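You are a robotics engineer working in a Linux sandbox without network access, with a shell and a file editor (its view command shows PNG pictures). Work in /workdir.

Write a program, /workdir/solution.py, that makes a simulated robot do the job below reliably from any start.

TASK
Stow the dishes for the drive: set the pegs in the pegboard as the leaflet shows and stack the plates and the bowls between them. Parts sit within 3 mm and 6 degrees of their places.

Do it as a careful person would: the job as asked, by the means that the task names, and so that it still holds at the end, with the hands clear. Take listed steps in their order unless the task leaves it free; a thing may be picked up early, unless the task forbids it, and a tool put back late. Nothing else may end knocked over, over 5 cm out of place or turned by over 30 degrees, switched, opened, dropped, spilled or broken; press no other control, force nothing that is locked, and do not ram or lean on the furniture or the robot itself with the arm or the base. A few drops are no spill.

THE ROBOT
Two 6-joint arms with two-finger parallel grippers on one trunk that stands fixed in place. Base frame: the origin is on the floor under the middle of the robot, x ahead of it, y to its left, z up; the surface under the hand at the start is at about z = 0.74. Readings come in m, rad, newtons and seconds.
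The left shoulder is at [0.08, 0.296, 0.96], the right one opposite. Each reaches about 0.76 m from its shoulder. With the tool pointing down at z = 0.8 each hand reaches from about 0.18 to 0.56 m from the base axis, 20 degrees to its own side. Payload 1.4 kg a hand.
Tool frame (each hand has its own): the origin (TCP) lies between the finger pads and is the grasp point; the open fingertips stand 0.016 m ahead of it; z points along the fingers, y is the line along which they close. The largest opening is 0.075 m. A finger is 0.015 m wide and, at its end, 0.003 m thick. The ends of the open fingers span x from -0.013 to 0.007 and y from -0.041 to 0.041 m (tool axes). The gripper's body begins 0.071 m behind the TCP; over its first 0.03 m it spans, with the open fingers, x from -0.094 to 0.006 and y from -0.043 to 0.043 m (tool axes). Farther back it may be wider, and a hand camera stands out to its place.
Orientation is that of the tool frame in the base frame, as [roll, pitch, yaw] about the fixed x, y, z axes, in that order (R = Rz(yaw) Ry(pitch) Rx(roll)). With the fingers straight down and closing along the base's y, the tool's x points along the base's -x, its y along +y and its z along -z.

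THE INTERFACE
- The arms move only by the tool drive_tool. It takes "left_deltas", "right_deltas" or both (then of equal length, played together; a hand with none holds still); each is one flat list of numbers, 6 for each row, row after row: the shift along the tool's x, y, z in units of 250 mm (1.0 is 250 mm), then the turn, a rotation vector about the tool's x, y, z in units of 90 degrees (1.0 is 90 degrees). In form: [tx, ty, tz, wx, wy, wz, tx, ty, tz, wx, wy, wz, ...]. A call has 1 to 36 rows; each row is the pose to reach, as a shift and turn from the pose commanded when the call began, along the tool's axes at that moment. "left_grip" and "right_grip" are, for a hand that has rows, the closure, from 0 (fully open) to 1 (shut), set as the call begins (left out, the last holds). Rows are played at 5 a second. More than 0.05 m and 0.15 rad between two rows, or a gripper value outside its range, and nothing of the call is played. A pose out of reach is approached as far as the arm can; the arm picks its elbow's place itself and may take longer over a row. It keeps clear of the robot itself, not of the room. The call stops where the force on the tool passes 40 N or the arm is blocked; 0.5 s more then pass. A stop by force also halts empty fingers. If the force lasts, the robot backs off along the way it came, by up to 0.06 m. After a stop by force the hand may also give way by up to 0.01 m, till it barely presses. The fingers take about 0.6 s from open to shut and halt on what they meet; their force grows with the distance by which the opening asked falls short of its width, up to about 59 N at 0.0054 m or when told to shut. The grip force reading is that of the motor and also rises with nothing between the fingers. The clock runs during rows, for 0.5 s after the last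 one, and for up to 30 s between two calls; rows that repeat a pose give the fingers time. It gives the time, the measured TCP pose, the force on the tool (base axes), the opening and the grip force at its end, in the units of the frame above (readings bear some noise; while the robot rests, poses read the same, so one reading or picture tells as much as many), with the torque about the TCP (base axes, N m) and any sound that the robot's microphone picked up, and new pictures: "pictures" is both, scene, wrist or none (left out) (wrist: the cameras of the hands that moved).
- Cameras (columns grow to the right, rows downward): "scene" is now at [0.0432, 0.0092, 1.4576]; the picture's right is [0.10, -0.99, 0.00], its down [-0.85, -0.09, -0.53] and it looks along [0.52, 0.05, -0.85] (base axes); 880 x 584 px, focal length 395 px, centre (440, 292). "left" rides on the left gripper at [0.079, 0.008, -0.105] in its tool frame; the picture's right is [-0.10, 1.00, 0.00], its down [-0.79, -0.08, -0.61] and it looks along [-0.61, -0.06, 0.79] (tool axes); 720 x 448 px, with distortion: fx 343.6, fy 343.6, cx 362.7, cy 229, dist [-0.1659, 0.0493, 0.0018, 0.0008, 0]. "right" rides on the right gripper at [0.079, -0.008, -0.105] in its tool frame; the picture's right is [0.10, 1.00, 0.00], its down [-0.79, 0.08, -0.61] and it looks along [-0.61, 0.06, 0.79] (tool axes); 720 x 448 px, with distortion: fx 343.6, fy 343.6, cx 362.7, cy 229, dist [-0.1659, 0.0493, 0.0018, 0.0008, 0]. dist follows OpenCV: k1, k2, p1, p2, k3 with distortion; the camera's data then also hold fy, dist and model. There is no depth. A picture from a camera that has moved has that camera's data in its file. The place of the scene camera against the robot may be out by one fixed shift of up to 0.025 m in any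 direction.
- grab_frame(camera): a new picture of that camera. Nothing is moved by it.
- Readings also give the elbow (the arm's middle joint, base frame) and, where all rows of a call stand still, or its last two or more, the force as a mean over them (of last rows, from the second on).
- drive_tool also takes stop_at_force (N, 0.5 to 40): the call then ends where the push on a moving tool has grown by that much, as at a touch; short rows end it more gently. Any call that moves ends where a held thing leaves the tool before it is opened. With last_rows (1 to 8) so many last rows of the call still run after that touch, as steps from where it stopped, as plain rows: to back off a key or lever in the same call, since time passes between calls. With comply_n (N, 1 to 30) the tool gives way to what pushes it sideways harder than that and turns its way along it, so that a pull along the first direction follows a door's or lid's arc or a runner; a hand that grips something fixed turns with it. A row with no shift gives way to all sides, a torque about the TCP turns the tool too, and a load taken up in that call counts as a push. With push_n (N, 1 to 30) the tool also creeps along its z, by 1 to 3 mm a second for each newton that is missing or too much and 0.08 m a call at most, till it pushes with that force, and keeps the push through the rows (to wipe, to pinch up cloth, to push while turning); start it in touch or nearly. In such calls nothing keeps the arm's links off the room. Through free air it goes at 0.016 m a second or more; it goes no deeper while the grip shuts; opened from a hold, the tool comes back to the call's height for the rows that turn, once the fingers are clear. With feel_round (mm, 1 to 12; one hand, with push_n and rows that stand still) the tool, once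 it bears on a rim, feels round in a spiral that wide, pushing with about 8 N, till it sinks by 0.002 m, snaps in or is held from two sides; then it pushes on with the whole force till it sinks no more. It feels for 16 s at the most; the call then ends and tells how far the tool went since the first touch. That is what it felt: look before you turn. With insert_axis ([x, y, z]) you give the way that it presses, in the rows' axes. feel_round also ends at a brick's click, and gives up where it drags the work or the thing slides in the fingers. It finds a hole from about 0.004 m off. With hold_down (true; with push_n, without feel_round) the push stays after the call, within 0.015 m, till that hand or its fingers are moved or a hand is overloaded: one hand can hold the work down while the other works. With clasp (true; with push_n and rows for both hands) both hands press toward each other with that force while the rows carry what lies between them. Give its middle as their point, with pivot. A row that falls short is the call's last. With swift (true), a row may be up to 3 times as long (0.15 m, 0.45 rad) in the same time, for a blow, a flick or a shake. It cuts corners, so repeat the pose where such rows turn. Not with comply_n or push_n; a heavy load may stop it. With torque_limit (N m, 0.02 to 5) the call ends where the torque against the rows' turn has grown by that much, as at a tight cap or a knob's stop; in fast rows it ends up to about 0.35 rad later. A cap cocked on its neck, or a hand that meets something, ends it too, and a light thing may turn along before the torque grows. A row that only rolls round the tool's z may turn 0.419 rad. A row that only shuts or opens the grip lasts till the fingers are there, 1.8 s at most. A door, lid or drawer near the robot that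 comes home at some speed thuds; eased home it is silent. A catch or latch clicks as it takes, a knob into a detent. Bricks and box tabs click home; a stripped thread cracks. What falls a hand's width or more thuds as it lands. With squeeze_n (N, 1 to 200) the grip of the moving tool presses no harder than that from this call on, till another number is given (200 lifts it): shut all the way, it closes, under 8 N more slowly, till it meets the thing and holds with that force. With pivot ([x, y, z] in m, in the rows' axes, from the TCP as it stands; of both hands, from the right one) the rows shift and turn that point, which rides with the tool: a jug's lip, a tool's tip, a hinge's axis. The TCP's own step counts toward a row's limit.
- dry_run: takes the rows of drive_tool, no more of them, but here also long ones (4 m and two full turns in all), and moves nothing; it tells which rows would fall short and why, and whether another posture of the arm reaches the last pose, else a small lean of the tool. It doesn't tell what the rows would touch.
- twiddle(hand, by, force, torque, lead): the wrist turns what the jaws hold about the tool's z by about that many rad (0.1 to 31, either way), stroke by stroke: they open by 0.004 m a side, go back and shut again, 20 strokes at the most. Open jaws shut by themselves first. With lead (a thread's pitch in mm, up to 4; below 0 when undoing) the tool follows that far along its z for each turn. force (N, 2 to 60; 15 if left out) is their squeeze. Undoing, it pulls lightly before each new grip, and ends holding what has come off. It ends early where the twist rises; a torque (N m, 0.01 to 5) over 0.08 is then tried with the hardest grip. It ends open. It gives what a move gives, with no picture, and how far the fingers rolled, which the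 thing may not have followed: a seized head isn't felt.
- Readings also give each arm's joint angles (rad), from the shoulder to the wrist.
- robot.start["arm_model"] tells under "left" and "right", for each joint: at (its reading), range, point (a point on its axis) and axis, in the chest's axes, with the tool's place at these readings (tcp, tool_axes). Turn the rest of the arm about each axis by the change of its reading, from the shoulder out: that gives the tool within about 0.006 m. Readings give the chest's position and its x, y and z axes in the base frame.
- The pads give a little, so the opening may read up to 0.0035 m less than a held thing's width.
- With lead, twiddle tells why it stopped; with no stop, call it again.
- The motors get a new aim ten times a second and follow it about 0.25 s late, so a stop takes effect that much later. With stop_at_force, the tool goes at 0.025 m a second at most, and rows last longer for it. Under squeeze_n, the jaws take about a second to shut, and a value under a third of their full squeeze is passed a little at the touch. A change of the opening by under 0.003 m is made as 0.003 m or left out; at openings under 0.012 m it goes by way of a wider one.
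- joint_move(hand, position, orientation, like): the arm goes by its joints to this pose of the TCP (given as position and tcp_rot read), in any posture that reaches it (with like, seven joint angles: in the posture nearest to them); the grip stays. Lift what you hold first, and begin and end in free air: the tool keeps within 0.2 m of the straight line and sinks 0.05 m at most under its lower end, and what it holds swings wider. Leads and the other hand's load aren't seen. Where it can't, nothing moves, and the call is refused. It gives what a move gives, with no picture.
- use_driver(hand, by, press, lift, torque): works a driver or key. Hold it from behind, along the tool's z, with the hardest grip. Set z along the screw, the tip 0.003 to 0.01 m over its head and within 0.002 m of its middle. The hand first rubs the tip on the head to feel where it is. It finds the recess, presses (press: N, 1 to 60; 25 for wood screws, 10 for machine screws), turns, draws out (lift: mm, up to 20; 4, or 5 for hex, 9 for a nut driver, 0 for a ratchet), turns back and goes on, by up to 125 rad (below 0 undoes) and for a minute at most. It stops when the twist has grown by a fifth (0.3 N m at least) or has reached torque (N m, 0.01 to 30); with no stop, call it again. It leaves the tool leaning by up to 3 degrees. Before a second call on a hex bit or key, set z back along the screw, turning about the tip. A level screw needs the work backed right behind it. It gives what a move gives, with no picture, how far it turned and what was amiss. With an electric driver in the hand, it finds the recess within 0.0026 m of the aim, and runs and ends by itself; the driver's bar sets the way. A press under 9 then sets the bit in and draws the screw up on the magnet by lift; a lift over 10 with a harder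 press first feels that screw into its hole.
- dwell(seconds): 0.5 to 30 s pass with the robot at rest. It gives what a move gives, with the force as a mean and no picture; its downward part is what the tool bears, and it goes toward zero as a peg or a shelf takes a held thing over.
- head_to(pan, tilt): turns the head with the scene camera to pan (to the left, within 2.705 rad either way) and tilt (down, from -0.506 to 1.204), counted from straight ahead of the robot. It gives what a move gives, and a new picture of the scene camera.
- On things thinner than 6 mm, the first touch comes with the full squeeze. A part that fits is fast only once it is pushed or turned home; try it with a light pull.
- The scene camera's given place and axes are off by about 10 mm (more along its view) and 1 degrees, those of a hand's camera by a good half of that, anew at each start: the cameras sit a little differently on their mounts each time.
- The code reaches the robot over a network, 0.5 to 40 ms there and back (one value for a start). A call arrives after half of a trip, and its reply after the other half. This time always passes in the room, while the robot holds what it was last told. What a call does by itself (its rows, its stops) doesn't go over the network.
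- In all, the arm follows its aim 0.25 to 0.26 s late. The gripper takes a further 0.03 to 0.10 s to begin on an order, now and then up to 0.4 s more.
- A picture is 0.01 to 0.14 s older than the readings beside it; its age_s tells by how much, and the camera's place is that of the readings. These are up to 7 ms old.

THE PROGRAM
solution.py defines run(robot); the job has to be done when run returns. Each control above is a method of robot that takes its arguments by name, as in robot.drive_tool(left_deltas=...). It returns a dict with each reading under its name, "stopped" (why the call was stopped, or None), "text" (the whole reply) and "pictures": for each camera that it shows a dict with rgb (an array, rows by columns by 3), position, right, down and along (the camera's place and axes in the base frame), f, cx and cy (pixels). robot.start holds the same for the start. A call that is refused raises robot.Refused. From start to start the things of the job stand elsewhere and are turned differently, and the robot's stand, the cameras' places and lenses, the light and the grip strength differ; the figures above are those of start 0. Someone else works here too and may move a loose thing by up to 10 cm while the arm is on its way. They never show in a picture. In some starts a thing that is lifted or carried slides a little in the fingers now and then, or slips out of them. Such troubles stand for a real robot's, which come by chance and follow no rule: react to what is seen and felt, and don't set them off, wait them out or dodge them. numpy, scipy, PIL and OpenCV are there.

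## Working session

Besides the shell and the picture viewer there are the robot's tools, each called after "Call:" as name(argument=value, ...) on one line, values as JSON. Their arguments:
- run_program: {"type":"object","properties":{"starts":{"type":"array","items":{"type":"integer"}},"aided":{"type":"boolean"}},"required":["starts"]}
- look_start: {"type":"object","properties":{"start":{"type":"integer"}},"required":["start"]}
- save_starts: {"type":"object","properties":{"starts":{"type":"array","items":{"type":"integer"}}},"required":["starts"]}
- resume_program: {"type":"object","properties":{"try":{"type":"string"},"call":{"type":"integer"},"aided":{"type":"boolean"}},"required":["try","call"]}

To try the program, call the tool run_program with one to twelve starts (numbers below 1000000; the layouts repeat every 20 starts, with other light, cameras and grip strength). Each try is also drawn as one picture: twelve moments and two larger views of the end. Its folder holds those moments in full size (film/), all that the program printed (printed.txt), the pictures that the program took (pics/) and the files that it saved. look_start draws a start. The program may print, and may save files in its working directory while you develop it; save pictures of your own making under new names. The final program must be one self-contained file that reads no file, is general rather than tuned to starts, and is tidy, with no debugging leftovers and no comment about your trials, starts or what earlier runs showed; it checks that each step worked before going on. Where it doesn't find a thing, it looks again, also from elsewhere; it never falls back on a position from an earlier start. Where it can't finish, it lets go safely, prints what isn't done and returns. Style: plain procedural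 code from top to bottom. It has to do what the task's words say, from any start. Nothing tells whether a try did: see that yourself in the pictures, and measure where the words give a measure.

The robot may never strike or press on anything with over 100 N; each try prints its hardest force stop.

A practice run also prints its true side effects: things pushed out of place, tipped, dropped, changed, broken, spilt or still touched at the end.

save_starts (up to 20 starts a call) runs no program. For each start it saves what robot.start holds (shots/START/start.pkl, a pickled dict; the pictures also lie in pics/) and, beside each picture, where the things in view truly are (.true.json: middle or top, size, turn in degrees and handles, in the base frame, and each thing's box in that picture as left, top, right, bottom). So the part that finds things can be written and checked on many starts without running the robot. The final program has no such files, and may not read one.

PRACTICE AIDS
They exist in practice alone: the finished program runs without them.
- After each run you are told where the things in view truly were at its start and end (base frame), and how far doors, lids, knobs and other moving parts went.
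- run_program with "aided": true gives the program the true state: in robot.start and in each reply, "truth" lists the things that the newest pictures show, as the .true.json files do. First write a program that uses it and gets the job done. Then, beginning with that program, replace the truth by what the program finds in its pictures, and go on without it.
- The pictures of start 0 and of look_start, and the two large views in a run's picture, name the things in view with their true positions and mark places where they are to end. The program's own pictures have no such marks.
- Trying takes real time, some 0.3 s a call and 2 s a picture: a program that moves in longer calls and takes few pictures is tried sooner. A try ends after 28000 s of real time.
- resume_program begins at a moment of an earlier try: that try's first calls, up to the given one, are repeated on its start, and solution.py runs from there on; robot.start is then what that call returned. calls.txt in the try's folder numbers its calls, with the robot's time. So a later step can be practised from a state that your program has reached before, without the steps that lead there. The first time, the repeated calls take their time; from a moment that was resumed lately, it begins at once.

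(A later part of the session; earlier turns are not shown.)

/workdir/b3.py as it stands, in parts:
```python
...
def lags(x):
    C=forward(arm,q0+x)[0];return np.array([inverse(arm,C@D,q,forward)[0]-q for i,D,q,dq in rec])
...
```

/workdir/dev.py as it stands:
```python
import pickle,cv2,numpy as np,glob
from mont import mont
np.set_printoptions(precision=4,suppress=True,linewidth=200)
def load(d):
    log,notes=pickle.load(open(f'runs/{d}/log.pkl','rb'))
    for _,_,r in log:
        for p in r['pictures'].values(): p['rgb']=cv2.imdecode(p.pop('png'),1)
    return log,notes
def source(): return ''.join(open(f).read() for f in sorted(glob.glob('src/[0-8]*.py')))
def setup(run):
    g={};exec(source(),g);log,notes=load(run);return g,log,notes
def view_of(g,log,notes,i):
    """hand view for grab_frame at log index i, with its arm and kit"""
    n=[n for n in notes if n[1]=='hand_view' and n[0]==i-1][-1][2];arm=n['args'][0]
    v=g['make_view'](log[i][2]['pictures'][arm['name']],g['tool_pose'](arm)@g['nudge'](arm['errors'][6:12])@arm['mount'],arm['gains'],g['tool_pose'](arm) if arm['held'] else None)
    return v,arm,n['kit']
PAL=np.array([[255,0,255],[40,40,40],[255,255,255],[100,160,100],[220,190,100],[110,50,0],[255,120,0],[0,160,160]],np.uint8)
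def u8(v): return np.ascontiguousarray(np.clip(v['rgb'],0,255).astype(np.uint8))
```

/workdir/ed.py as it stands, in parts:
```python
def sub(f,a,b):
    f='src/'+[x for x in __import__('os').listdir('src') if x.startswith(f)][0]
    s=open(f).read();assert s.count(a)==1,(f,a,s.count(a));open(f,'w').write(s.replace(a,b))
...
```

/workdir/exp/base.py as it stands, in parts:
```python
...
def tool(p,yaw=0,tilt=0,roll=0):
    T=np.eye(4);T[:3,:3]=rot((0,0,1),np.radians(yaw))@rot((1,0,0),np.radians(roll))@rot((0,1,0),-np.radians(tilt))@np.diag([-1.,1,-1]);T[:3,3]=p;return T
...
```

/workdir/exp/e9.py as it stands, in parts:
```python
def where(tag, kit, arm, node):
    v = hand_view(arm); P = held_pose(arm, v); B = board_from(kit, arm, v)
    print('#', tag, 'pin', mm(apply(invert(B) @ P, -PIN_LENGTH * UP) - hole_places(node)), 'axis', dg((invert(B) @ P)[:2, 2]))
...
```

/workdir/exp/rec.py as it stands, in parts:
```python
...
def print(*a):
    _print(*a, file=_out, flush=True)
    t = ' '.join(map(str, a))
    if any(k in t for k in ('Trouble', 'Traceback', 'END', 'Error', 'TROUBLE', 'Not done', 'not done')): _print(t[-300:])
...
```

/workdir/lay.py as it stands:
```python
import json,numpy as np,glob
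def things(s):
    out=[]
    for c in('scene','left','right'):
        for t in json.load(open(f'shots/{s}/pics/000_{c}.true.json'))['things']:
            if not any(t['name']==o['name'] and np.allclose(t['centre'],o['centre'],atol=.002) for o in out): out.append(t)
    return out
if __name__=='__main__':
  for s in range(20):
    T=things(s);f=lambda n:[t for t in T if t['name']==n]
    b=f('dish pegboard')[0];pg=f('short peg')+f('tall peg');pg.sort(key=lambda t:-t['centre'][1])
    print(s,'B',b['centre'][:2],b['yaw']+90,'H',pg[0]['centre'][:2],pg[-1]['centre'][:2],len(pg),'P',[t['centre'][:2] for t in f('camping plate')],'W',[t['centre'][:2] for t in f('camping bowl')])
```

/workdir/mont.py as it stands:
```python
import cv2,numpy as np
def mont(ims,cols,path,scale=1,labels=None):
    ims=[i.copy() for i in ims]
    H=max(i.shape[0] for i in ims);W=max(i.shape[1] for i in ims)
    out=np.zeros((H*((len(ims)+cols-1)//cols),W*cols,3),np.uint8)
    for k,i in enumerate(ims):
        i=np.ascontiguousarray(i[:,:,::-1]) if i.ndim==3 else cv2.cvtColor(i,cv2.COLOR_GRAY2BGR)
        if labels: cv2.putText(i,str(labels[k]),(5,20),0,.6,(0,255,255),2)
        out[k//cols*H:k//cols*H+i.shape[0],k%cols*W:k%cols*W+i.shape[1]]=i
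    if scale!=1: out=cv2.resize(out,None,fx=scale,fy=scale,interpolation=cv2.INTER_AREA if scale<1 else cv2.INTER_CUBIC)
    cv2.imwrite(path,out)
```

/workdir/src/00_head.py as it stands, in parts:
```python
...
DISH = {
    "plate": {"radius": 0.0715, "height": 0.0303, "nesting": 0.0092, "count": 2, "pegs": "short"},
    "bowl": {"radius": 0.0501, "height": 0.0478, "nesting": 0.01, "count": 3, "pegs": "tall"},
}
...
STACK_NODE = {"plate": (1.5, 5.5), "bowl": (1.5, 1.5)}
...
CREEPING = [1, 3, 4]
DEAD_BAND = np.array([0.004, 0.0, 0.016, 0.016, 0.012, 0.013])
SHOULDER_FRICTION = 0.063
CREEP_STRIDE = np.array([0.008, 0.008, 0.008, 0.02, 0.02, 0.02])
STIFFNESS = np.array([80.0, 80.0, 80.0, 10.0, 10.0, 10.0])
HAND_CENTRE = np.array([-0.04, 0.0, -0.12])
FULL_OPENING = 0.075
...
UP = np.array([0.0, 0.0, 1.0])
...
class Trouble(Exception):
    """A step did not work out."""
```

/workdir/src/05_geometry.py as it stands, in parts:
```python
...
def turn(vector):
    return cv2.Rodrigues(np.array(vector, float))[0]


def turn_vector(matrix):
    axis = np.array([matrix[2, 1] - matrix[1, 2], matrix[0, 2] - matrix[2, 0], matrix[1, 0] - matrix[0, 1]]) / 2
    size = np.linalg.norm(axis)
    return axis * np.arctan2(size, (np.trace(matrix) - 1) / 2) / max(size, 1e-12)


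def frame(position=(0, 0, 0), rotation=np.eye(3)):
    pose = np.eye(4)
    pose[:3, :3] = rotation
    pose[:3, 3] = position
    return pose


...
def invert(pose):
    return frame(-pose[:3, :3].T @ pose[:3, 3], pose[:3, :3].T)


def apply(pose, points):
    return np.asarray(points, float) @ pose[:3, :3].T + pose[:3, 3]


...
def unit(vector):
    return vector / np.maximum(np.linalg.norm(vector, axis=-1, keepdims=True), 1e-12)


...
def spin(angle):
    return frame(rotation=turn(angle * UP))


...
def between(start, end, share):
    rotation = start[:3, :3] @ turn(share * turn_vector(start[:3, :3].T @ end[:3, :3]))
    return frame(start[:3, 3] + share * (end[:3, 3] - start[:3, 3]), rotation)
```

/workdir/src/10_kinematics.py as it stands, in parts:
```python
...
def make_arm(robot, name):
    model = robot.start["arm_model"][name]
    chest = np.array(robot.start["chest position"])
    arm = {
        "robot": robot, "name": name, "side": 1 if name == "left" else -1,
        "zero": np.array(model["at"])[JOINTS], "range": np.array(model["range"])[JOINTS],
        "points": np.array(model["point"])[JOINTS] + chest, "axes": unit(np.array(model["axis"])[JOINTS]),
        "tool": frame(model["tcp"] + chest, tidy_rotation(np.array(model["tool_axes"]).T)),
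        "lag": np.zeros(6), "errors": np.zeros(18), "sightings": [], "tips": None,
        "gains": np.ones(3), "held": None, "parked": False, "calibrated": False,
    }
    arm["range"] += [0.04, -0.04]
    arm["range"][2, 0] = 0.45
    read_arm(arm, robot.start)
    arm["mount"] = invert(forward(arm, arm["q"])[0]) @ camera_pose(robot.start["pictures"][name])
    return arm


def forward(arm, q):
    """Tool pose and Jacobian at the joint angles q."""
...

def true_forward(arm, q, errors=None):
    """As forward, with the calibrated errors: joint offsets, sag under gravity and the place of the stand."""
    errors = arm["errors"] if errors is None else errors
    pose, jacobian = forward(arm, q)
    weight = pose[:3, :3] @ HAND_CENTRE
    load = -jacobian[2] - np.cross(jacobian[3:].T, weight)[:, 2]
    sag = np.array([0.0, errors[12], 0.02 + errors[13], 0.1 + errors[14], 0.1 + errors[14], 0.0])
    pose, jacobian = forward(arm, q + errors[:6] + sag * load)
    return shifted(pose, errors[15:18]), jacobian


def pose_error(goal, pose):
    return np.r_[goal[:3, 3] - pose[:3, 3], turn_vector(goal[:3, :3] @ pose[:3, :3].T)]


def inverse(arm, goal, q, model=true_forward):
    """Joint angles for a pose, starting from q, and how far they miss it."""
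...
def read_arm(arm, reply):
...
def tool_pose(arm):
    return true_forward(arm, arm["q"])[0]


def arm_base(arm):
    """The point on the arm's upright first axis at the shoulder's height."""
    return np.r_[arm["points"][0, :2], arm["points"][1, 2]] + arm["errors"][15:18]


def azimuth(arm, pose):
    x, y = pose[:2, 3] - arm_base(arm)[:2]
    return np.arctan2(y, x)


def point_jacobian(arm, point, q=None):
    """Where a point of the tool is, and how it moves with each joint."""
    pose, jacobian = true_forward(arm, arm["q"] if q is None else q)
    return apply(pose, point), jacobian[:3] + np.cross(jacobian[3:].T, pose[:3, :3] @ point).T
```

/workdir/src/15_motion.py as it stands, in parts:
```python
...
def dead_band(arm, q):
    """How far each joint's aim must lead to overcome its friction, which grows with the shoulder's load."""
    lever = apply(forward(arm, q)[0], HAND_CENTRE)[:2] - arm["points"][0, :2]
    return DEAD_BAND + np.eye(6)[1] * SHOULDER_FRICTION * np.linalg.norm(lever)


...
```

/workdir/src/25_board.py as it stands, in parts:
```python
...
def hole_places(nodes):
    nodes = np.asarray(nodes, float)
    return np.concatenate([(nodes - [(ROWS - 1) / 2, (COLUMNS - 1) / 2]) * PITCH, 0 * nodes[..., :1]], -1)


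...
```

```bash
cd /workdir && cat > kin3.py <<'E'
import sys
from dev import *
g={};exec(source(),g);globals().update(g)
rows=[]
for run in sys.argv[1:]:
    log,notes=pickle.load(open(f'runs/{run}/log.pkl','rb'))
    class R: start=log[0][2]
    for h in ('left','right'):
        arm=make_arm(R,h)
        def rp(r):
            ro,pi,ya=r[h+'_tcp_rot'];return frame(r[h+'_position'],turn(ya*UP)@turn([0,pi,0])@turn([ro,0,0]))
        C=rp(log[0][2]);a=arm['q'];sim=a.copy();way=np.zeros(6);run_=np.zeros(6)
        helds=[(i,k['args'][1 if t!='hand_view' and t!='let_go' else 0]) for i,t,k in notes if t in('set_peg','stack_dish','let_go','take')]
        tags=[(i,t) for i,t,k in notes if t in('set_peg','stack_dish','let_go','take')]
        for i,(n,kw,r) in enumerate(log):
            if n=='drive_tool' and h+'_deltas' in kw:
                d=np.array(kw[h+'_deltas']).reshape(-1,6);C0=C;run_[:]=0
                for row in d:
                    C=C0@frame(row[:3]*.25,turn(row[3:]*np.pi/2));a=inverse(arm,C,a,forward)[0]
                    band=dead_band(arm,a)*1.3+0.003
                    new=np.clip(sim,a-band,a+band);st=new-sim;sim=new
                    run_=np.where(st*run_<0,0,run_)+st
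                read_arm(arm,r);q=arm['q']
                if r['stopped']: C=rp(r);a=q;sim=q.copy();continue
                last=[k for k,(j,t) in enumerate(tags) if j<i]
                held=None;tag=''
                if last:
                    tag=tags[last[-1]][1];A=helds[last[-1]][1]
                    if tag in('set_peg','stack_dish') and A['name']==h: held=A['held']
                pose,J=forward(arm,q)
                def tq(p): return -(J[2]+np.cross(J[3:].T,pose[:3,:3]@p)[:,2])
                lever=np.linalg.norm(apply(pose,HAND_CENTRE)[:2]-arm['points'][0,:2])
                ld=np.zeros(6)
                if held and held['kind'] in DISH: ld=tq(apply(held['hold'],[0,0,-DISH[held['kind']]['height']*.65]))
                rows.append(dict(run=run+h[0],i=i,n=len(d),lag=a-q,run_=run_.copy(),tg=tq(HAND_CENTRE),lever=lever,ld=ld,kind=held['kind'] if held else '',z=pose[2,3],q=q,tag=tag))
                sim=q.copy()
pickle.dump(rows,open('tmp/lags.pkl','wb'))
E
python3 kin3.py $(cd runs; ls -d 018_start{0,1,2,3,13,16,19} 019_start{4,6,7,8,11,14,15,17}) && cat > kin4.py <<'E'
import pickle,numpy as np
np.set_printoptions(precision=1,suppress=True,linewidth=200)
R=pickle.load(open('tmp/lags.pkl','rb'))
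for j in range(6):
    S=[r for r in R if abs(r['run_'][j])>0.015 and r['n']>=6 and r['z']>0.82]
    s=np.array([np.sign(r['run_'][j]) for r in S]);y=np.array([r['lag'][j] for r in S])*1000
    tg=np.array([r['tg'][j] for r in S]);ld=np.array([r['ld'][j] for r in S]);k=np.array([r['kind'] for r in S]);runs=np.array([r['run'] for r in S])
    X=np.c_[s,s*np.abs(tg),tg,np.ones(len(s)),ld*(k=='plate'),ld*(k=='bowl')]
    w=np.ones(len(y))
    for _ in range(5):
        c=np.linalg.lstsq(X*w[:,None],y*w,rcond=1e-4)[0];e=y-X@c;w=1/np.sqrt(1+(e/6)**2)
    print(j,len(S),'band,band*tg,tg,const,plate,bowl',c,'mad',np.median(np.abs(e)).round(1),'90%',np.percentile(np.abs(e),90).round(1),'held mad',np.median(np.abs(e[ld!=0])).round(1) if (ld!=0).any() else '', 'tg range',tg.min().round(2),tg.max().round(2),'ld',np.abs(ld).max().round(2))
    print('   per-run band dev',np.array([np.median((e*s)[runs==r]) for r in sorted(set(runs)) if (runs==r).sum()>12]))
    print('   per-run bias dev',np.array([np.median((e)[runs==r]) for r in sorted(set(runs)) if (runs==r).sum()>12]))
E
python3 kin4.py
```

```text
0 643 band,band*tg,tg,const,plate,bowl [ 4.1  0.   0.  -0.5  0.   0. ] mad 2.9 90% 6.7 held mad  tg range 0.0 0.0 ld 0.0
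   per-run band dev [-0.4 -1.   0.8 -2.   3.5  0.  -1.  -0.9  2.  -1.   0.8  0.8  1.2  0.2 -0.6 -1.2 -1.9 -1.5 -1.1  1.6 -0.   3.  -1.2 -0.6  2.5  1.9]
   per-run bias dev [-0.6  0.3  0.8 -2.  -1.8 -1.   1.  -0.8 -0.2  0.6  0.9 -0.6 -2.4  1.  -0.6  1.8 -0.3  1.5  1.1  2.5  0.2  1.2  1.3  1.1 -2.5 -2.6]
1 1042 band,band*tg,tg,const,plate,bowl [ -2.7  68.9 -19.7   4.  -13.8  -4.5] mad 3.0 90% 7.6 held mad 3.2 tg range 0.16 0.57 ld 0.62
   per-run band dev [-0.4 -0.9  0.1  1.4 -0.9  0.7  2.2 -0.2 -0.1 -0.9  0.7 -1.8 -0.9 -2.1  1.   0.5 -1.7  0.1  0.5  0.4 -1.   1.   1.5 -0.1 -0.4  0.5 -4.1 -0.5]
   per-run bias dev [-2.3 -0.3  0.6  1.  -0.2  2.5 -1.  -2.  -0.1  2.1  0.3  0.9 -0.8  0.   1.9 -1.8  2.1 -3.4 -1.8  0.7 -0.7 -1.   3.5  0.4  0.1 -1.1 -0.2  0.8]
2 981 band,band*tg,tg,const,plate,bowl [ 11.9  20.6  14.3  -7.5 -10.5  -5.6] mad 4.0 90% 11.7 held mad 5.0 tg range 0.2 0.34 ld 0.41
   per-run band dev [-0.5 -2.5 -0.3 -0.5 -0.7 -2.3  1.1  0.8  1.3  2.3 -1.   0.   0.3 -1.1 -0.9 -0.2  2.  -0.1  2.  -0.2 -2.5 -0.3  1.4  2.5  2.1 -1.2 -1.4 -0.4]
   per-run bias dev [ 2.4  0.4 -1.5 -1.9  1.7 -2.3  0.7  3.4 -0.9 -1.9 -2.1 -0.6 -1.3 -1.1  0.9  1.6  1.   3.3  1.2  1.7 -3.4 -0.1 -4.3 -2.6  2.5  0.4 -1.1  1.4]
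3 1073 band,band*tg,tg,const,plate,bowl [ 11.3  77.3 -38.9   1.2 -87.7 -45.9] mad 3.9 90% 10.6 held mad 4.2 tg range -0.01 0.1 ld 0.17
   per-run band dev [-0.3  0.9  1.9 -1.1  0.1 -0.4  0.7 -1.5 -0.5 -1.3 -4.3  6.5 -0.1  3.   1.7 -2.5 -1.9  2.3  3.4  2.9  2.1  0.2 -0.7 -7.2  0.3  1.9 -1.2  2.1 -1.6 -1.8]
   per-run bias dev [-0.1 -2.8 -0.7  1.2 -1.5  0.4 -0.6 -2.8  1.2  0.2  4.1 -2.7  0.1  1.6 -1.4 -1.4 -1.2  1.5 -2.7  0.7 -0.5  1.5  1.4  3.   1.6 -1.8  1.4  0.9  1.8 -3.4]
4 535 band,band*tg,tg,const,plate,bowl [  12.   196.1  -96.9    0.4 -106.1  -73.2] mad 2.2 90% 5.7 held mad 2.4 tg range -0.02 0.02 ld 0.14
   per-run band dev [-2.2 -3.3  1.5 -2.3  1.8 -2.1 -0.1  0.4 -1.7  0.1  3.2 -0.9 -0.4 -1.3 -0.7  0.9  2.9 -1.5 -0.   3.2  0.7  0.4  0.3 -0.3]
   per-run bias dev [-0.1  0.8 -1.8 -0.8  1.5  0.6  0.6  0.4  0.9 -0.7 -1.1 -0.5  0.1 -0.1  0.7 -0.4  1.5 -0.7  0.  -2.6 -0.7 -0.3  0.3  0.5]
5 580 band,band*tg,tg,const,plate,bowl [  13.   524.7 -145.8    0.2 -122.7  -47.9] mad 2.5 90% 5.8 held mad 2.6 tg range -0.0 0.0 ld 0.04
   per-run band dev [-1.   3.8  2.2 -2.5  0.5 -1.1  0.6  2.  -0.9 -2.1  1.4  0.7 -1.6  2.4  2.5 -2.3 -0.8  0.7 -2.5 -0.3 -2.5 -0.1  0.3  0.8  3.9 -0.9]
   per-run bias dev [-0.5 -0.7 -0.6 -0.9  2.  -1.5  0.9  0.8  0.1  1.  -0.7  0.5 -1.9  1.9  0.7  1.  -0.1  0.4 -0.9  0.3 -1.2  1.1  1.4 -0.3 -2.3 -0.3]
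```

```bash
cd /workdir && python3 kin2.py 019_start18 left 26 47 0; python3 kin2.py 019_start11 right 422 436 0; python3 - <<'E'
import pickle
log,notes=pickle.load(open('/workdir/runs/019_start18/log.pkl','rb'))
print(log[29][2]['text'][:500]); print(log[29][2].keys())
E
```

```text
26 10 q [-0.37 -0.44  2.56  0.81  1.07 -1.08] aim-q [ -3  -5  11  20 -16 -11] dq [-345 -855  854 -101 -155 -728] 0.0
27 8 q [-0.38 -0.31  2.71  0.54  1.07 -1.08] aim-q [ -1   6   9  -9 -13  -3] dq [  -1  139  152 -270   -1   -5] 0.0
29 10 q [-0.38 -0.25  2.74  0.46  1.06 -1.09] aim-q [  -8  134   82 -213  -12  -11] dq [ -7  55  34 -85  -1  -7] 0.0
30 19 q [-0.66 -0.29  2.01  1.44  1.53  0.01] aim-q [-14   1 100 -98  16   8] dq [-281  -35 -729  986  469 1096] 0.0
32 18 q [-0.38 -0.43  2.57  0.82  1.07 -1.07] aim-q [   4   71  109 -171  -14  -20] dq [  284  -149   559  -623  -466 -1077] 0.0
33 7 q [-0.37 -0.31  2.71  0.54  1.07 -1.08] aim-q [  -2  124   88 -204  -12  -18] dq [  11  124  136 -279   -2   -8] 0.0
35 10 q [-0.38 -0.27  2.75  0.47  1.07 -1.09] aim-q [  -8  334  128 -459  -15  -12] dq [-13  46  39 -75   0 -19] 0.0
36 19 q [-0.67 -0.27  2.01  1.43  1.54 -0.  ] aim-q [  -9   -5  218 -211   10   15] dq [-290   -2 -736  962  470 1092] 0.0
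38 19 q [-0.38 -0.44  2.55  0.83  1.07 -1.09] aim-q [   7  142  200 -336  -19  -18] dq [  294  -173   540  -597  -465 -1092] 0.0
39 8 q [-0.37 -0.31  2.7   0.55  1.07 -1.08] aim-q [   6  271  157 -426  -16   13] dq [   6  131  151 -286   -7   17] 0.0
41 10 q [-0.38 -0.28  2.76  0.46  1.07 -1.08] aim-q [  -6  565  157 -716  -15  -14] dq [ -7  30  53 -82   0  -7] 0.0
42 19 q [-0.67 -0.28  2.02  1.43  1.54 -0.  ] aim-q [ -10   26  318 -341   10   14] dq [-292    2 -738  970  473 1079] 0.0
44 19 q [-0.37 -0.43  2.58  0.82  1.06 -1.09] aim-q [   7  293  260 -545  -19  -17] dq [  299  -156   563  -612  -475 -1085] 0.0
45 7 q [-0.38 -0.33  2.74  0.56  1.06 -1.09] aim-q [   4  525  176 -702   11   21] dq [  -7  104  157 -259    0    4] 0.0
47 11 q [-0.39 -0.26  2.75  0.46  1.07 -1.1 ] aim-q [  -5  842  153 -978    9   -8] dq [ -9  71  17 -99   3 -16] 0.0
422 9 q [ 0.07  0.56  1.97  0.26  1.87 -0.55] aim-q [ -6  21  13 -18  -8 -12] dq [  -9   84   55 -138   -5   -9] 0.0
423 2 q [ 0.07  0.56  1.97  0.26  1.87 -0.55] aim-q [-2 12  1 -7 -2 -8] dq [0 0 0 0 1 0] 0.0
424 4 q [ 0.08  0.56  1.97  0.26  1.88 -0.55] aim-q [-3 12  0 -5 -3 -7] dq [ 0  0  0 -2  1 -1] 0.0
425 5 q [ 0.07  0.52  1.95  0.34  1.88 -0.55] aim-q [ -2 -28 -20   6  -3  -7] dq [  0 -48 -19  77   1   0] 0.0
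426 21 q [ 0.08  0.41  1.87  0.51  1.88 -0.55] aim-q [ 0 -1  1 -1  1  0] dq [   2 -102  -78  174    1    0] 0.0
427 2 q [ 0.08  0.41  1.87  0.51  1.88 -0.55] aim-q [ 0 -1  1 -1  1  0] dq [0 0 0 0 0 0] 0.0
428 4 q [ 0.08  0.41  1.87  0.51  1.88 -0.55] aim-q [ 0 -1  1 -1  0 -1] dq [0 0 0 0 0 1] 0.0
429 15 q [-0.67 -0.29  1.99  1.45  1.55 -0.07] aim-q [ -8  -4  14   8 -11  13] dq [-742 -705  117  935 -330  479] 0.0
431 19 q [ 0.36  0.76  1.26  0.77  1.87 -0.57] aim-q [  0  27 -20 -14  15 -16] dq [1023 1052 -727 -680  320 -503] 0.0
432 7 q [ 0.36  0.81  1.37  0.61  1.87 -0.57] aim-q [ 2 29  6 -7 15  9] dq [   3   48  108 -163    2    3] 0.0
434 8 q [ 0.36  0.87  1.41  0.51  1.87 -0.57] aim-q [ 3 31  9 -8 16  9] dq [  0  57  39 -97   1   0] 0.0
435 3 q [ 0.36  0.87  1.4   0.51  1.87 -0.57] aim-q [ -1  19  -4   3 -17   1] dq [-2  0 -1  0 -2 -1] 0.0
436 3 q [ 0.36  0.87  1.4   0.51  1.85 -0.57] aim-q [ -1  19  -4   3 -13   0] dq [ -2   0   0   0 -13   0] 0.0
time_s: 56.0
left_position: [0.2407, 0.3224, 0.8191]
left_tcp_rot: [-3.08, 0.536, 2.403]
left_force: [0.2, -0.2, 3.4]
left_ft_torque: [-0.01, 0.15, 0.11]
left_gripper_width: 0.0312
left_gripper_force: 0.0
left_joint angles: [-0.382, -0.251, 0.0, 2.744, 0.457, 1.065, -1.087]
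left_elbow: [0.0179, 0.2828, 1.2161]
left hand out of reach, approached as far as the arm can: row 4 (row 4: the arm would meet the robot's body; short by 0.007 m and 0.0 rad)
right_position: [0.1915, -0.4119, 1.0]
right_tcp_
dict_keys(['stopped', 'text', 'time_s', 'left_position', 'left_tcp_rot', 'left_force', 'left_ft_torque', 'left_gripper_width', 'left_gripper_force', 'left_joint angles', 'left_elbow', 'left hand out of reach, approached as far as the arm can', 'right_position', 'right_tcp_rot', 'right_force', 'right_ft_torque', 'right_gripper_width', 'right_gripper_force', 'right_joint angles', 'right_elbow', "left joints allow a turn about the tool's z of", 'chest position', 'chest axes', 'head pan, tilt', 'truth', 'pictures', 'real'])
```

```bash
cd /workdir && cat > rel.py <<'E'
# dish shift at release, from the truth, in the tool's terms
import sys
from dev import *
g={};exec(source(),g);globals().update(g)
for run in sorted(sum([glob.glob('runs/'+a+'_start*') for a in sys.argv[1:]],[])):
    log,notes=pickle.load(open(f'{run}/log.pkl','rb'));out=[]
    for i,tag,k in notes:
        if tag!='let_go' or k['args'][0]['held']['kind'] not in DISH: continue
        arm=k['args'][0];kind=arm['held']['kind'];layer=k['kit']['stacked'][kind]
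        a=max(j for j in range(i+1) if log[j][0]=='grab_frame');b=min(j for j in range(i+1,len(log)) if log[j][0]=='grab_frame')
        bd=[t for j in (a,b) for t in log[j][2]['truth'] if 'pegboard' in t['name']]
        if not bd: continue
        TB=frame(np.r_[bd[0]['centre'][:2],0.754],turn(np.radians(bd[0]['yaw']+90)*UP))
        def top(j):
            c=[(apply(invert(TB),t['centre'])-hole_places(STACK_NODE[kind]),t['tilt']) for t in log[j][2]['truth'] if kind in t['name']]
            c=[x for x in c if np.hypot(*x[0][:2])<0.02];return max(c,key=lambda x:x[0][2]) if c else None
        A,B=top(a),top(b)
        if A is None or B is None: continue
        T=invert(arm['board'])@tool_pose(arm);u=unit(np.r_[hole_places(STACK_NODE[kind])[:2]-T[:2,3],0]);w=np.cross(UP,u)
        d=(B[0]-A[0])*1000
        out.append('%s%d(%.0f,%.0f,%.0f|%.1f)'%(kind[0],layer,d@u,d@w,d[2],np.hypot(*B[0][:2])*1000))
    print(run[5:],' '.join(out))
E
python3 rel.py 018 019
```

```text
018_start0 p0(-1,1,-2|1.2) p1(-0,-1,-10|1.1) b0(0,-1,-1|1.4) b1(-1,-0,-6|1.1) b2(-2,2,-6|0.4)
018_start1 p0(-1,0,-3|0.4) p1(3,-2,-5|1.6) b0(-1,-2,-4|1.2) b1(-2,-3,-8|2.6) b2(-2,2,-4|0.6)
018_start13 p0(-1,1,-2|1.2) p1(0,0,-9|1.6) b0(1,-2,-3|4.0) b1(-2,-2,-7|2.6) b2(-1,-2,-4|3.4)
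018_start16 p0(0,0,-3|1.3) p1(0,1,-7|2.2) b0(-1,2,-2|1.6) b1(-1,-2,-6|2.0) b2(-2,-1,-5|2.8)
018_start19 p0(0,0,-1|0.3) p1(-1,2,-8|1.1) b0(-1,1,-2|1.2) b1(-0,2,-7|0.3) b2(-1,-1,-6|1.0)
018_start2 p0(0,0,-2|1.8) p1(-1,2,-10|1.4) b0(0,-1,-1|3.4) b1(-0,3,-6|2.6) b2(-2,-0,-6|2.0)
018_start3 p0(-1,-1,-3|1.2) p1(-1,0,-7|1.0) b0(-0,1,-1|1.2) b1(-1,3,-4|2.0) b2(-1,3,-6|3.4)
018_start5 
019_start11 p0(-1,0,-3|0.5) p1(0,0,-7|0.6) b0(0,-1,-1|1.3) b1(-1,-0,-6|0.9) b2(6,-1,-3|2.8)
019_start12 
019_start14 p0(0,0,0|0.4) p1(0,-1,-6|1.2) b0(0,0,0|0.4) b1(-0,-1,-6|1.1) b2(-0,1,-6|0.4)
019_start15 p0(0,1,-2|2.1) p1(-1,0,-7|0.8) b0(0,0,0|0.2) b1(0,0,-5|0.2) b2(0,0,-5|1.3)
019_start17 p0(0,0,-1|2.1) p1(0,1,-5|2.1) b0(-0,1,-4|1.1) b1(-2,-0,-8|0.5) b2(-2,-0,-8|0.5)
019_start18 
019_start4 p0(0,0,-2|1.2) p1(0,0,-6|0.6) b0(-0,1,-1|1.6) b1(-1,-2,-8|2.6) b2(1,0,-5|1.2)
019_start5 p0(4,-2,-3|4.0) p0(0,0,-4|0.5) p1(0,0,-8|0.5) b0(0,0,0|0.6)
019_start6 p0(-1,0,-3|0.6) p1(0,1,-7|0.5) b0(-2,-1,-3|1.3) b1(0,0,-6|0.6) b2(-1,-0,-7|0.5)
019_start7 p0(-0,-1,-3|1.4) p1(-3,3,-8|2.6) b0(0,0,-1|1.6) b1(0,0,-6|1.9) b2(-1,1,-9|0.6)
019_start8 p0(-1,1,-4|0.8) p1(-1,1,-6|0.8) b0(1,1,-3|1.2) b1(0,0,-5|0.2) b2(0,0,-8|0.8)
019_start9 
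```

```bash
cd /workdir && cp -r src old/src_v3 && cat ed.py && cat > src/15_motion.py <<'E'
# ---------------------------------------------------------------- motion

def leads(arm, q):
    """How far each joint's aim must lie from it to overcome friction and load: backward (row 0) and forward (row 1)."""
    pose, jacobian = forward(arm, q)
    load = weight_torques(pose, jacobian, HAND_CENTRE)
    middle = DROOP * load
    if arm["held"] and arm["held"]["kind"] in DISH:
        weight = DISH[arm["held"]["kind"]]["weight"]
        middle -= weight * weight_torques(pose, jacobian, arm["held"]["hold"][:3, 3]) / STIFFNESS
    return middle + np.outer([-1, 1], FRICTION + LOAD_FRICTION * np.abs(load))


def dead_band(arm, q):
    """The middle and the half width of the leads at which each joint stays put, as lately felt."""
    back, forth = leads(arm, q) + arm["trim"]
    return (forth + back) / 2, (forth - back) / 2


def feel_leads(arm, slid):
    """Joints that just slid to a stop trail their aims by exactly their leads."""
    usual = leads(arm, arm["q"])
    limit = 0.3 * (usual[1] - usual[0])
    felt = np.clip(arm["aim"] - arm["q"] - usual, -limit, limit)
    arm["trim"] = np.where(np.outer([-1, 1], slid) > 0.004, felt, arm["trim"])


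def play(arm, aims, rest=2, opening=None):
    """Send aims for the joints as rows."""
    name, origin = arm["name"], invert(forward(arm, arm["aim"])[0])
    rows = [np.eye(4)]
    for aim in aims:
        last, pose = rows[-1], origin @ forward(arm, aim)[0]
        gap = pose_error(pose, last)
        count = int(max(np.linalg.norm(gap[:3]) / 0.048, np.linalg.norm(gap[3:]) / 0.145)) + 1
        rows += [between(last, pose, (k + 1) / count) for k in range(count)]
    rows += [rows[-1]] * rest
    grip = {} if opening is None else {name + "_grip": float(1 - opening / FULL_OPENING)}
    arm["parked"] = False
    for first in range(1, len(rows), 36):
        part = [invert(rows[first - 1]) @ row for row in rows[first:first + 36]]
        deltas = [np.r_[row[:3, 3] / 0.25, turn_vector(row[:3, :3]) / (np.pi / 2)] for row in part]
        reply = arm["robot"].drive_tool(**{name + "_deltas": np.ravel(deltas).tolist()}, **grip)
        read_arm(arm, reply)
        if reply["stopped"] or "out of reach" in reply["text"]:
            arm["aim"] = arm["q"] if reply["stopped"] else np.clip(aims[-1], *arm["q"] + leads(arm, arm["q"]))
            raise Trouble(f"the {name} arm was held up ({reply['stopped'] or 'out of reach'})")
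    arm["aim"] = aims[-1]


def drive(arm, path, rest=2, opening=None):
    """Follow joint angles, with each joint's aim led by its dead band."""
    arm["trim"] = np.zeros((2, 6))
    middle, band = dead_band(arm, arm["q"])
    aims, last, way, run_up = [], arm["q"], np.clip((arm["aim"] - arm["q"] - middle) / band, -1, 1), np.zeros(6)
    for q in path:
        step, (middle, band) = q - last, dead_band(arm, q)
        moves = np.abs(step) > 0.0005
        run_up = np.where(moves & (step * run_up < 0), 0.0, run_up) + step
        way = np.where(moves, np.sign(step), way)
        aims.append(q + middle + way * band)
        last = q
    play(arm, aims, rest, opening)
    feel_leads(arm, (run_up + arm["q"] - last) * (np.abs(run_up) > 0.015))


def swing(arm, start, end, share):
    """A pose between two others, on an arc round the arm's base."""
    angles = azimuth(arm, start), azimuth(arm, end)
    axis = frame(arm_base(arm))
    ends = [spin(-angle) @ invert(axis) @ pose for angle, pose in zip(angles, (start, end))]
    return axis @ spin(angles[0] + share * (angles[1] - angles[0])) @ between(*ends, share)


def move(arm, *legs, **options):
    """Go through legs of (pose, metres per row)."""
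    q, pose, path = arm["q"], tool_pose(arm), []
    for goal, stride in legs:
        gap = pose_error(goal, pose)
        count = int(max(np.linalg.norm(gap[:3]) / stride, np.linalg.norm(gap[3:]) / (3.5 * stride))) + 1
        for k in range(count):
            q, miss = inverse(arm, swing(arm, pose, goal, (k + 1) / count), q)
            path.append(q)
        if miss > 0.02:
            raise Trouble(f"a pose is out of the {arm['name']} arm's reach")
        pose = goal
    drive(arm, path, **options)


def easy_aim(arm):
    """An aim near the present one at which no joint moves or presses."""
    middle, band = dead_band(arm, arm["q"])
    limit = band * [0.2, 0.6, 0.2, 0.3, 0.3, 0.3]
    return np.clip(arm["aim"], arm["q"] + middle - limit, arm["q"] + middle + limit)


def creep(arm, step, slack, tries=4, touching=False):
    """Turn the joints by a small step, urging each on till it is within its slack of it."""
    goal = arm["q"] + step
    for attempt in range(tries):
        q, way, (middle, band) = arm["q"], np.sign(goal - arm["q"]), dead_band(arm, arm["q"])
        moves = (np.abs(goal - q) > slack) & (step != 0)
        if not moves.any():
            return
        urge = np.maximum((arm["aim"] - q - middle) * way + 0.1 * band * (attempt > 0), 0.9 * band)
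        aim = np.where(moves, q + middle + way * urge, easy_aim(arm))
        count = int(np.max(np.abs(goal - q) * moves / CREEP_STRIDE)) + 1
        play(arm, [aim + moves * (goal - q) * (k + 1) / count for k in range(count)])
        if not touching:
            feel_leads(arm, arm["q"] - q)


def settle(arm, point, target, within, hold_height=False, **options):
    """Creep with the shoulder and the wrist until a point of the tool is at the target.

    With hold_height the shoulder waits, so that a later turn of it alone takes the point there.
    """
    place, jacobian = point_jacobian(arm, point)
    step = np.zeros(6)
    step[CREEPING] = np.clip(np.linalg.solve(jacobian[:, CREEPING], target - place), -0.1, 0.1)
    step[1] *= not hold_height
    creep(arm, step, within * np.array([1, 2, 1, 1, 1, 1]) / np.linalg.norm(jacobian + 1e-9, axis=0), **options)


def lower(arm, point, height, **options):
    """Bring a point of the tool to a height, or lightly onto what is in its way, and return where it got to.

    The shoulder alone turns, which keeps the point on a known arc whatever the friction does.
    """
    place, jacobian = point_jacobian(arm, point)
    creep(arm, np.eye(6)[1] * (height - place[2]) / jacobian[2, 1], 0.0025 / abs(jacobian[2, 1]), **options)
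    return point_jacobian(arm, point)[0][2]


def press(arm, point, force):
    """Lead the aims so that a point of the tool pushes with a force."""
    torque, (middle, band) = point_jacobian(arm, point)[1].T @ force, dead_band(arm, arm["q"])
    play(arm, [arm["q"] + middle + torque / STIFFNESS + band * np.sign(torque) * [0, 1, 1, 0, 0, 0]])


def set_fingers(arm, opening):
    """Ease the joints, then open or shut the fingers."""
    play(arm, [easy_aim(arm)], rest=1)
    arm["held"] = None
    play(arm, [easy_aim(arm)], rest=3, opening=opening)


E
cat > tmp/e1.py <<'E'
from ed import *
sub('00','''DEAD_BAND = np.array([0.004, 0.0, 0.016, 0.016, 0.012, 0.013])
SHOULDER_FRICTION = 0.063
''','''FRICTION = np.array([0.004, 0.0, 0.011, 0.011, 0.012, 0.013])
LOAD_FRICTION = np.array([0.0, 0.063, 0.02, 0.077, 0.2, 0.0])
DROOP = np.array([0.0, -0.01, -0.013, -0.03, -0.1, 0.0])
''')
sub('00','"nesting": 0.0092, "count": 2,','"nesting": 0.0092, "weight": 1.0, "count": 2,')
sub('00','"nesting": 0.01, "count": 3,','"nesting": 0.01, "weight": 0.5, "count": 3,')
sub('10','"lag": np.zeros(6),','"trim": np.zeros((2, 6)),')
sub('10','''    read_arm(arm, robot.start)
''','''    read_arm(arm, robot.start)
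    arm["aim"] = arm["q"]
''')
sub('10','''def true_forward(''','''def weight_torques(pose, jacobian, point):
    """The torques on the joints of a weight of one newton at a point of the tool."""
    return -jacobian[2] - np.cross(jacobian[3:].T, pose[:3, :3] @ point)[:, 2]


def true_forward(''')
sub('10','''    pose, jacobian = forward(arm, q)
    weight = pose[:3, :3] @ HAND_CENTRE
    load = -jacobian[2] - np.cross(jacobian[3:].T, weight)[:, 2]
''','''    load = weight_torques(*forward(arm, q), HAND_CENTRE)
''')
E
PYTHONPATH=. python3 tmp/e1.py; python3 lay.py | head -24; cat a10.py
```

```text
def sub(f,a,b):
    f='src/'+[x for x in __import__('os').listdir('src') if x.startswith(f)][0]
    s=open(f).read();assert s.count(a)==1,(f,a,s.count(a));open(f,'w').write(s.replace(a,b))
def fn(f,name,new):
    """replace a whole top-level function"""
    import re
    f='src/'+[x for x in __import__('os').listdir('src') if x.startswith(f)][0]
    s=open(f).read();m=re.search(r'^def %s\(.*?(?=^\S|\Z)'%name,s,re.S|re.M);assert m,(f,name)
    m=re.compile(r'^def %s\([^\n]*\n(?:(?: [^\n]*)?\n)*'%name,re.M).search(s)
    open(f,'w').write(s[:m.start()]+(new.strip('\n')+'\n\n\n' if new else '')+s[m.end():])
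0 B [0.53, 0.131] 1.0 H [0.362, 0.232] [0.373, -0.047] 8 P [[0.411, 0.399], [0.584, 0.402]] W [[0.385, -0.168], [0.542, -0.254], [0.589, -0.129]]
1 B [0.552, -0.03] -1.0 H [0.386, 0.086] [0.349, -0.192] 8 P [[0.404, 0.231], [0.596, 0.268]] W [[0.376, -0.312], [0.578, -0.414], [0.519, -0.28]]
2 B [0.501, 0.124] -3.0 H [0.359, 0.263] [0.353, -0.017] 8 P [[0.347, 0.437], [0.547, 0.438]] W [[0.342, -0.127], [0.418, -0.272], [0.487, -0.114]]
3 B [0.547, -0.046] 2.0 H [0.386, 0.088] [0.364, -0.191] 8 P [[0.399, 0.246], [0.677, 0.231]] W [[0.379, -0.308], [0.517, -0.42], [0.576, -0.286]]
4 B [0.578, 0.104] -1.0 H [0.387, 0.233] [0.377, -0.047] 8 P [[0.423, 0.377], [0.615, 0.408]] W [[0.383, -0.145], [0.519, -0.262], [0.56, -0.136]]
5 B [0.624, 0.168] -7.0 H [0.47, 0.295] [0.427, 0.018] 8 P [[0.479, 0.48], [0.684, 0.474]] W [[0.442, -0.077], [0.583, -0.226], [0.598, -0.08]]
6 B [0.582, 0.03] -4.0 H [0.42, 0.175] [0.421, -0.105] 8 P [[0.433, 0.342], [0.63, 0.306]] W [[0.384, -0.275], [0.595, -0.354], [0.555, -0.226]]
7 B [0.521, 0.137] -1.0 H [0.35, 0.256] [0.37, -0.023] 8 P [[0.379, 0.413], [0.63, 0.4]] W [[0.331, -0.157], [0.505, -0.283], [0.495, -0.133]]
8 B [0.59, -0.025] -2.0 H [0.377, 0.127] [0.389, -0.152] 8 P [[0.389, 0.247], [0.59, 0.313]] W [[0.382, -0.305], [0.529, -0.41], [0.577, -0.276]]
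9 B [0.518, -0.025] -1.0 H [0.327, 0.125] [0.35, -0.154] 8 P [[0.351, 0.278], [0.552, 0.272]] W [[0.404, -0.267], [0.44, -0.422], [0.543, -0.267]]
10 B [0.676, 0.056] 6.0 H [0.495, 0.224] [0.452, -0.053] 8 P [[0.521, 0.377], [0.727, 0.383]] W [[0.471, -0.194], [0.649, -0.322], [0.692, -0.193]]
11 B [0.532, 0.033] 4.0 H [0.361, 0.139] [0.338, -0.14] 8 P [[0.379, 0.326], [0.584, 0.306]] W [[0.326, -0.26], [0.48, -0.385], [0.581, -0.229]]
12 B [0.588, -0.045] 5.0 H [0.345, 0.087] [0.343, -0.193] 8 P [[0.407, 0.259], [0.623, 0.262]] W [[0.404, -0.285], [0.385, -0.43], [0.598, -0.306]]
13 B [0.468, 0.076] -1.0 H [0.333, 0.192] [0.333, -0.088] 8 P [[0.318, 0.371], [0.506, 0.366]] W [[0.338, -0.183], [0.39, -0.332], [0.556, -0.209]]
14 B [0.568, 0.118] -1.0 H [0.358, 0.25] [0.392, -0.028] 8 P [[0.422, 0.456], [0.6, 0.395]] W [[0.393, -0.126], [0.46, -0.272], [0.648, -0.14]]
15 B [0.475, 0.01] 2.0 H [0.33, 0.139] [0.314, -0.14] 8 P [[0.371, 0.332], [0.597, 0.276]] W [[0.42, -0.251], [0.369, -0.387], [0.545, -0.235]]
16 B [0.534, -0.043] 4.0 H [0.386, 0.083] [0.373, -0.196] 8 P [[0.402, 0.269], [0.599, 0.227]] W [[0.41, -0.289], [0.504, -0.429], [0.602, -0.286]]
17 B [0.52, 0.117] -9.0 H [0.31, 0.235] [0.352, -0.042] 8 P [[0.349, 0.415], [0.551, 0.433]] W [[0.378, -0.139], [0.548, -0.282], [0.572, -0.134]]
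18 B [0.456, 0.174] 10.0 H [0.246, 0.32] [0.265, 0.04] 8 P [[0.318, 0.495], [0.503, 0.493]] W [[0.291, -0.075], [0.326, -0.228], [0.497, -0.088]]
19 B [0.621, 0.085] -5.0 H [0.402, 0.233] [0.451, -0.043] 8 P [[0.457, 0.358], [0.643, 0.361]] W [[0.503, -0.189], [0.557, -0.34], [0.663, -0.193]]
from dev import *
exec(source())
import lay,time,sys
class R:pass
def setup(s):
    rb=R();rb.start=pickle.load(open(f'shots/{s}/start.pkl','rb'));arms=[make_arm(rb,n) for n in('left','right')];T=lay.things(s)
    b=[t for t in T if t['name']=='dish pegboard'][0];B=frame([*b['centre'][:2],.754],turn(np.radians(b['yaw']+90)*UP))
    kit={'board':B,'pegs':{},'stacked':{'plate':0,'bowl':0},'loose':[]}
    for k in COLOUR:
        z=HOLDER_Z if k in PEG_LENGTH else TABLE_Z+DISH[k]['height']
        kit['loose']+=[{'kind':k,'pose':frame([*t['centre'][:2],z])} for t in T if k in t['name']]
    P=np.array([t['pose'][:2,3] for t in kit['loose']]);kit['bounds']=(B[0,3]+.18,P[:,1].max()+.1,P[:,1].min()-.06)
    return kit,arms
def desc(w,kit):
    a=w['arm'];g=w['grip'];o=''
    for P,cy in((w['take'],obstacles([t for t in standing(kit) if t is not w["thing"]])),(w['put'],obstacles([t for t in standing(kit) if apart(t["pose"],w["put"])>.01]))):
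        T=P@invert(g['hold']);q,m=inverse(a,T,np.array([0,.5,1.5,.8,1.57,0]))
        o+=' y%d c%d e%.1f%s'%(np.degrees(np.arctan2(-T[1,0],-T[0,0])),1000*clearance(T,g['balls'],cy),q[2],'!' if m>.001 else '')
    return '%s t%d %.0f'%(a['name'][0],np.degrees(np.arcsin(abs(T[2,0]))),w['cost'])+o
if __name__=='__main__':
  for s in map(int,sys.argv[1:]):
    kit,arms=setup(s);t0=time.time();print('start',s)
    for k in COLOUR:
        out=[]
        try:
          for n in range(4 if k in PEG_LENGTH else DISH[k]['count']):
            nodes=[x for x in PEG_NODES.get(k,[]) if x not in kit['pegs']]
            w=plan(kit,arms,k,[node_pose(kit['board'],x) for x in nodes] or [stack_pose(kit,k,n)]);out.append(desc(w,kit))
            kit['loose']=[t for t in kit['loose'] if t is not w['thing']]
            if nodes: kit['pegs'][nodes[w['index']]]=k
            else: kit['stacked'][k]+=1
        except Trouble as e: out.append(str(e))
        print('  ',' | '.join(out))
    print(time.time()-t0)
```

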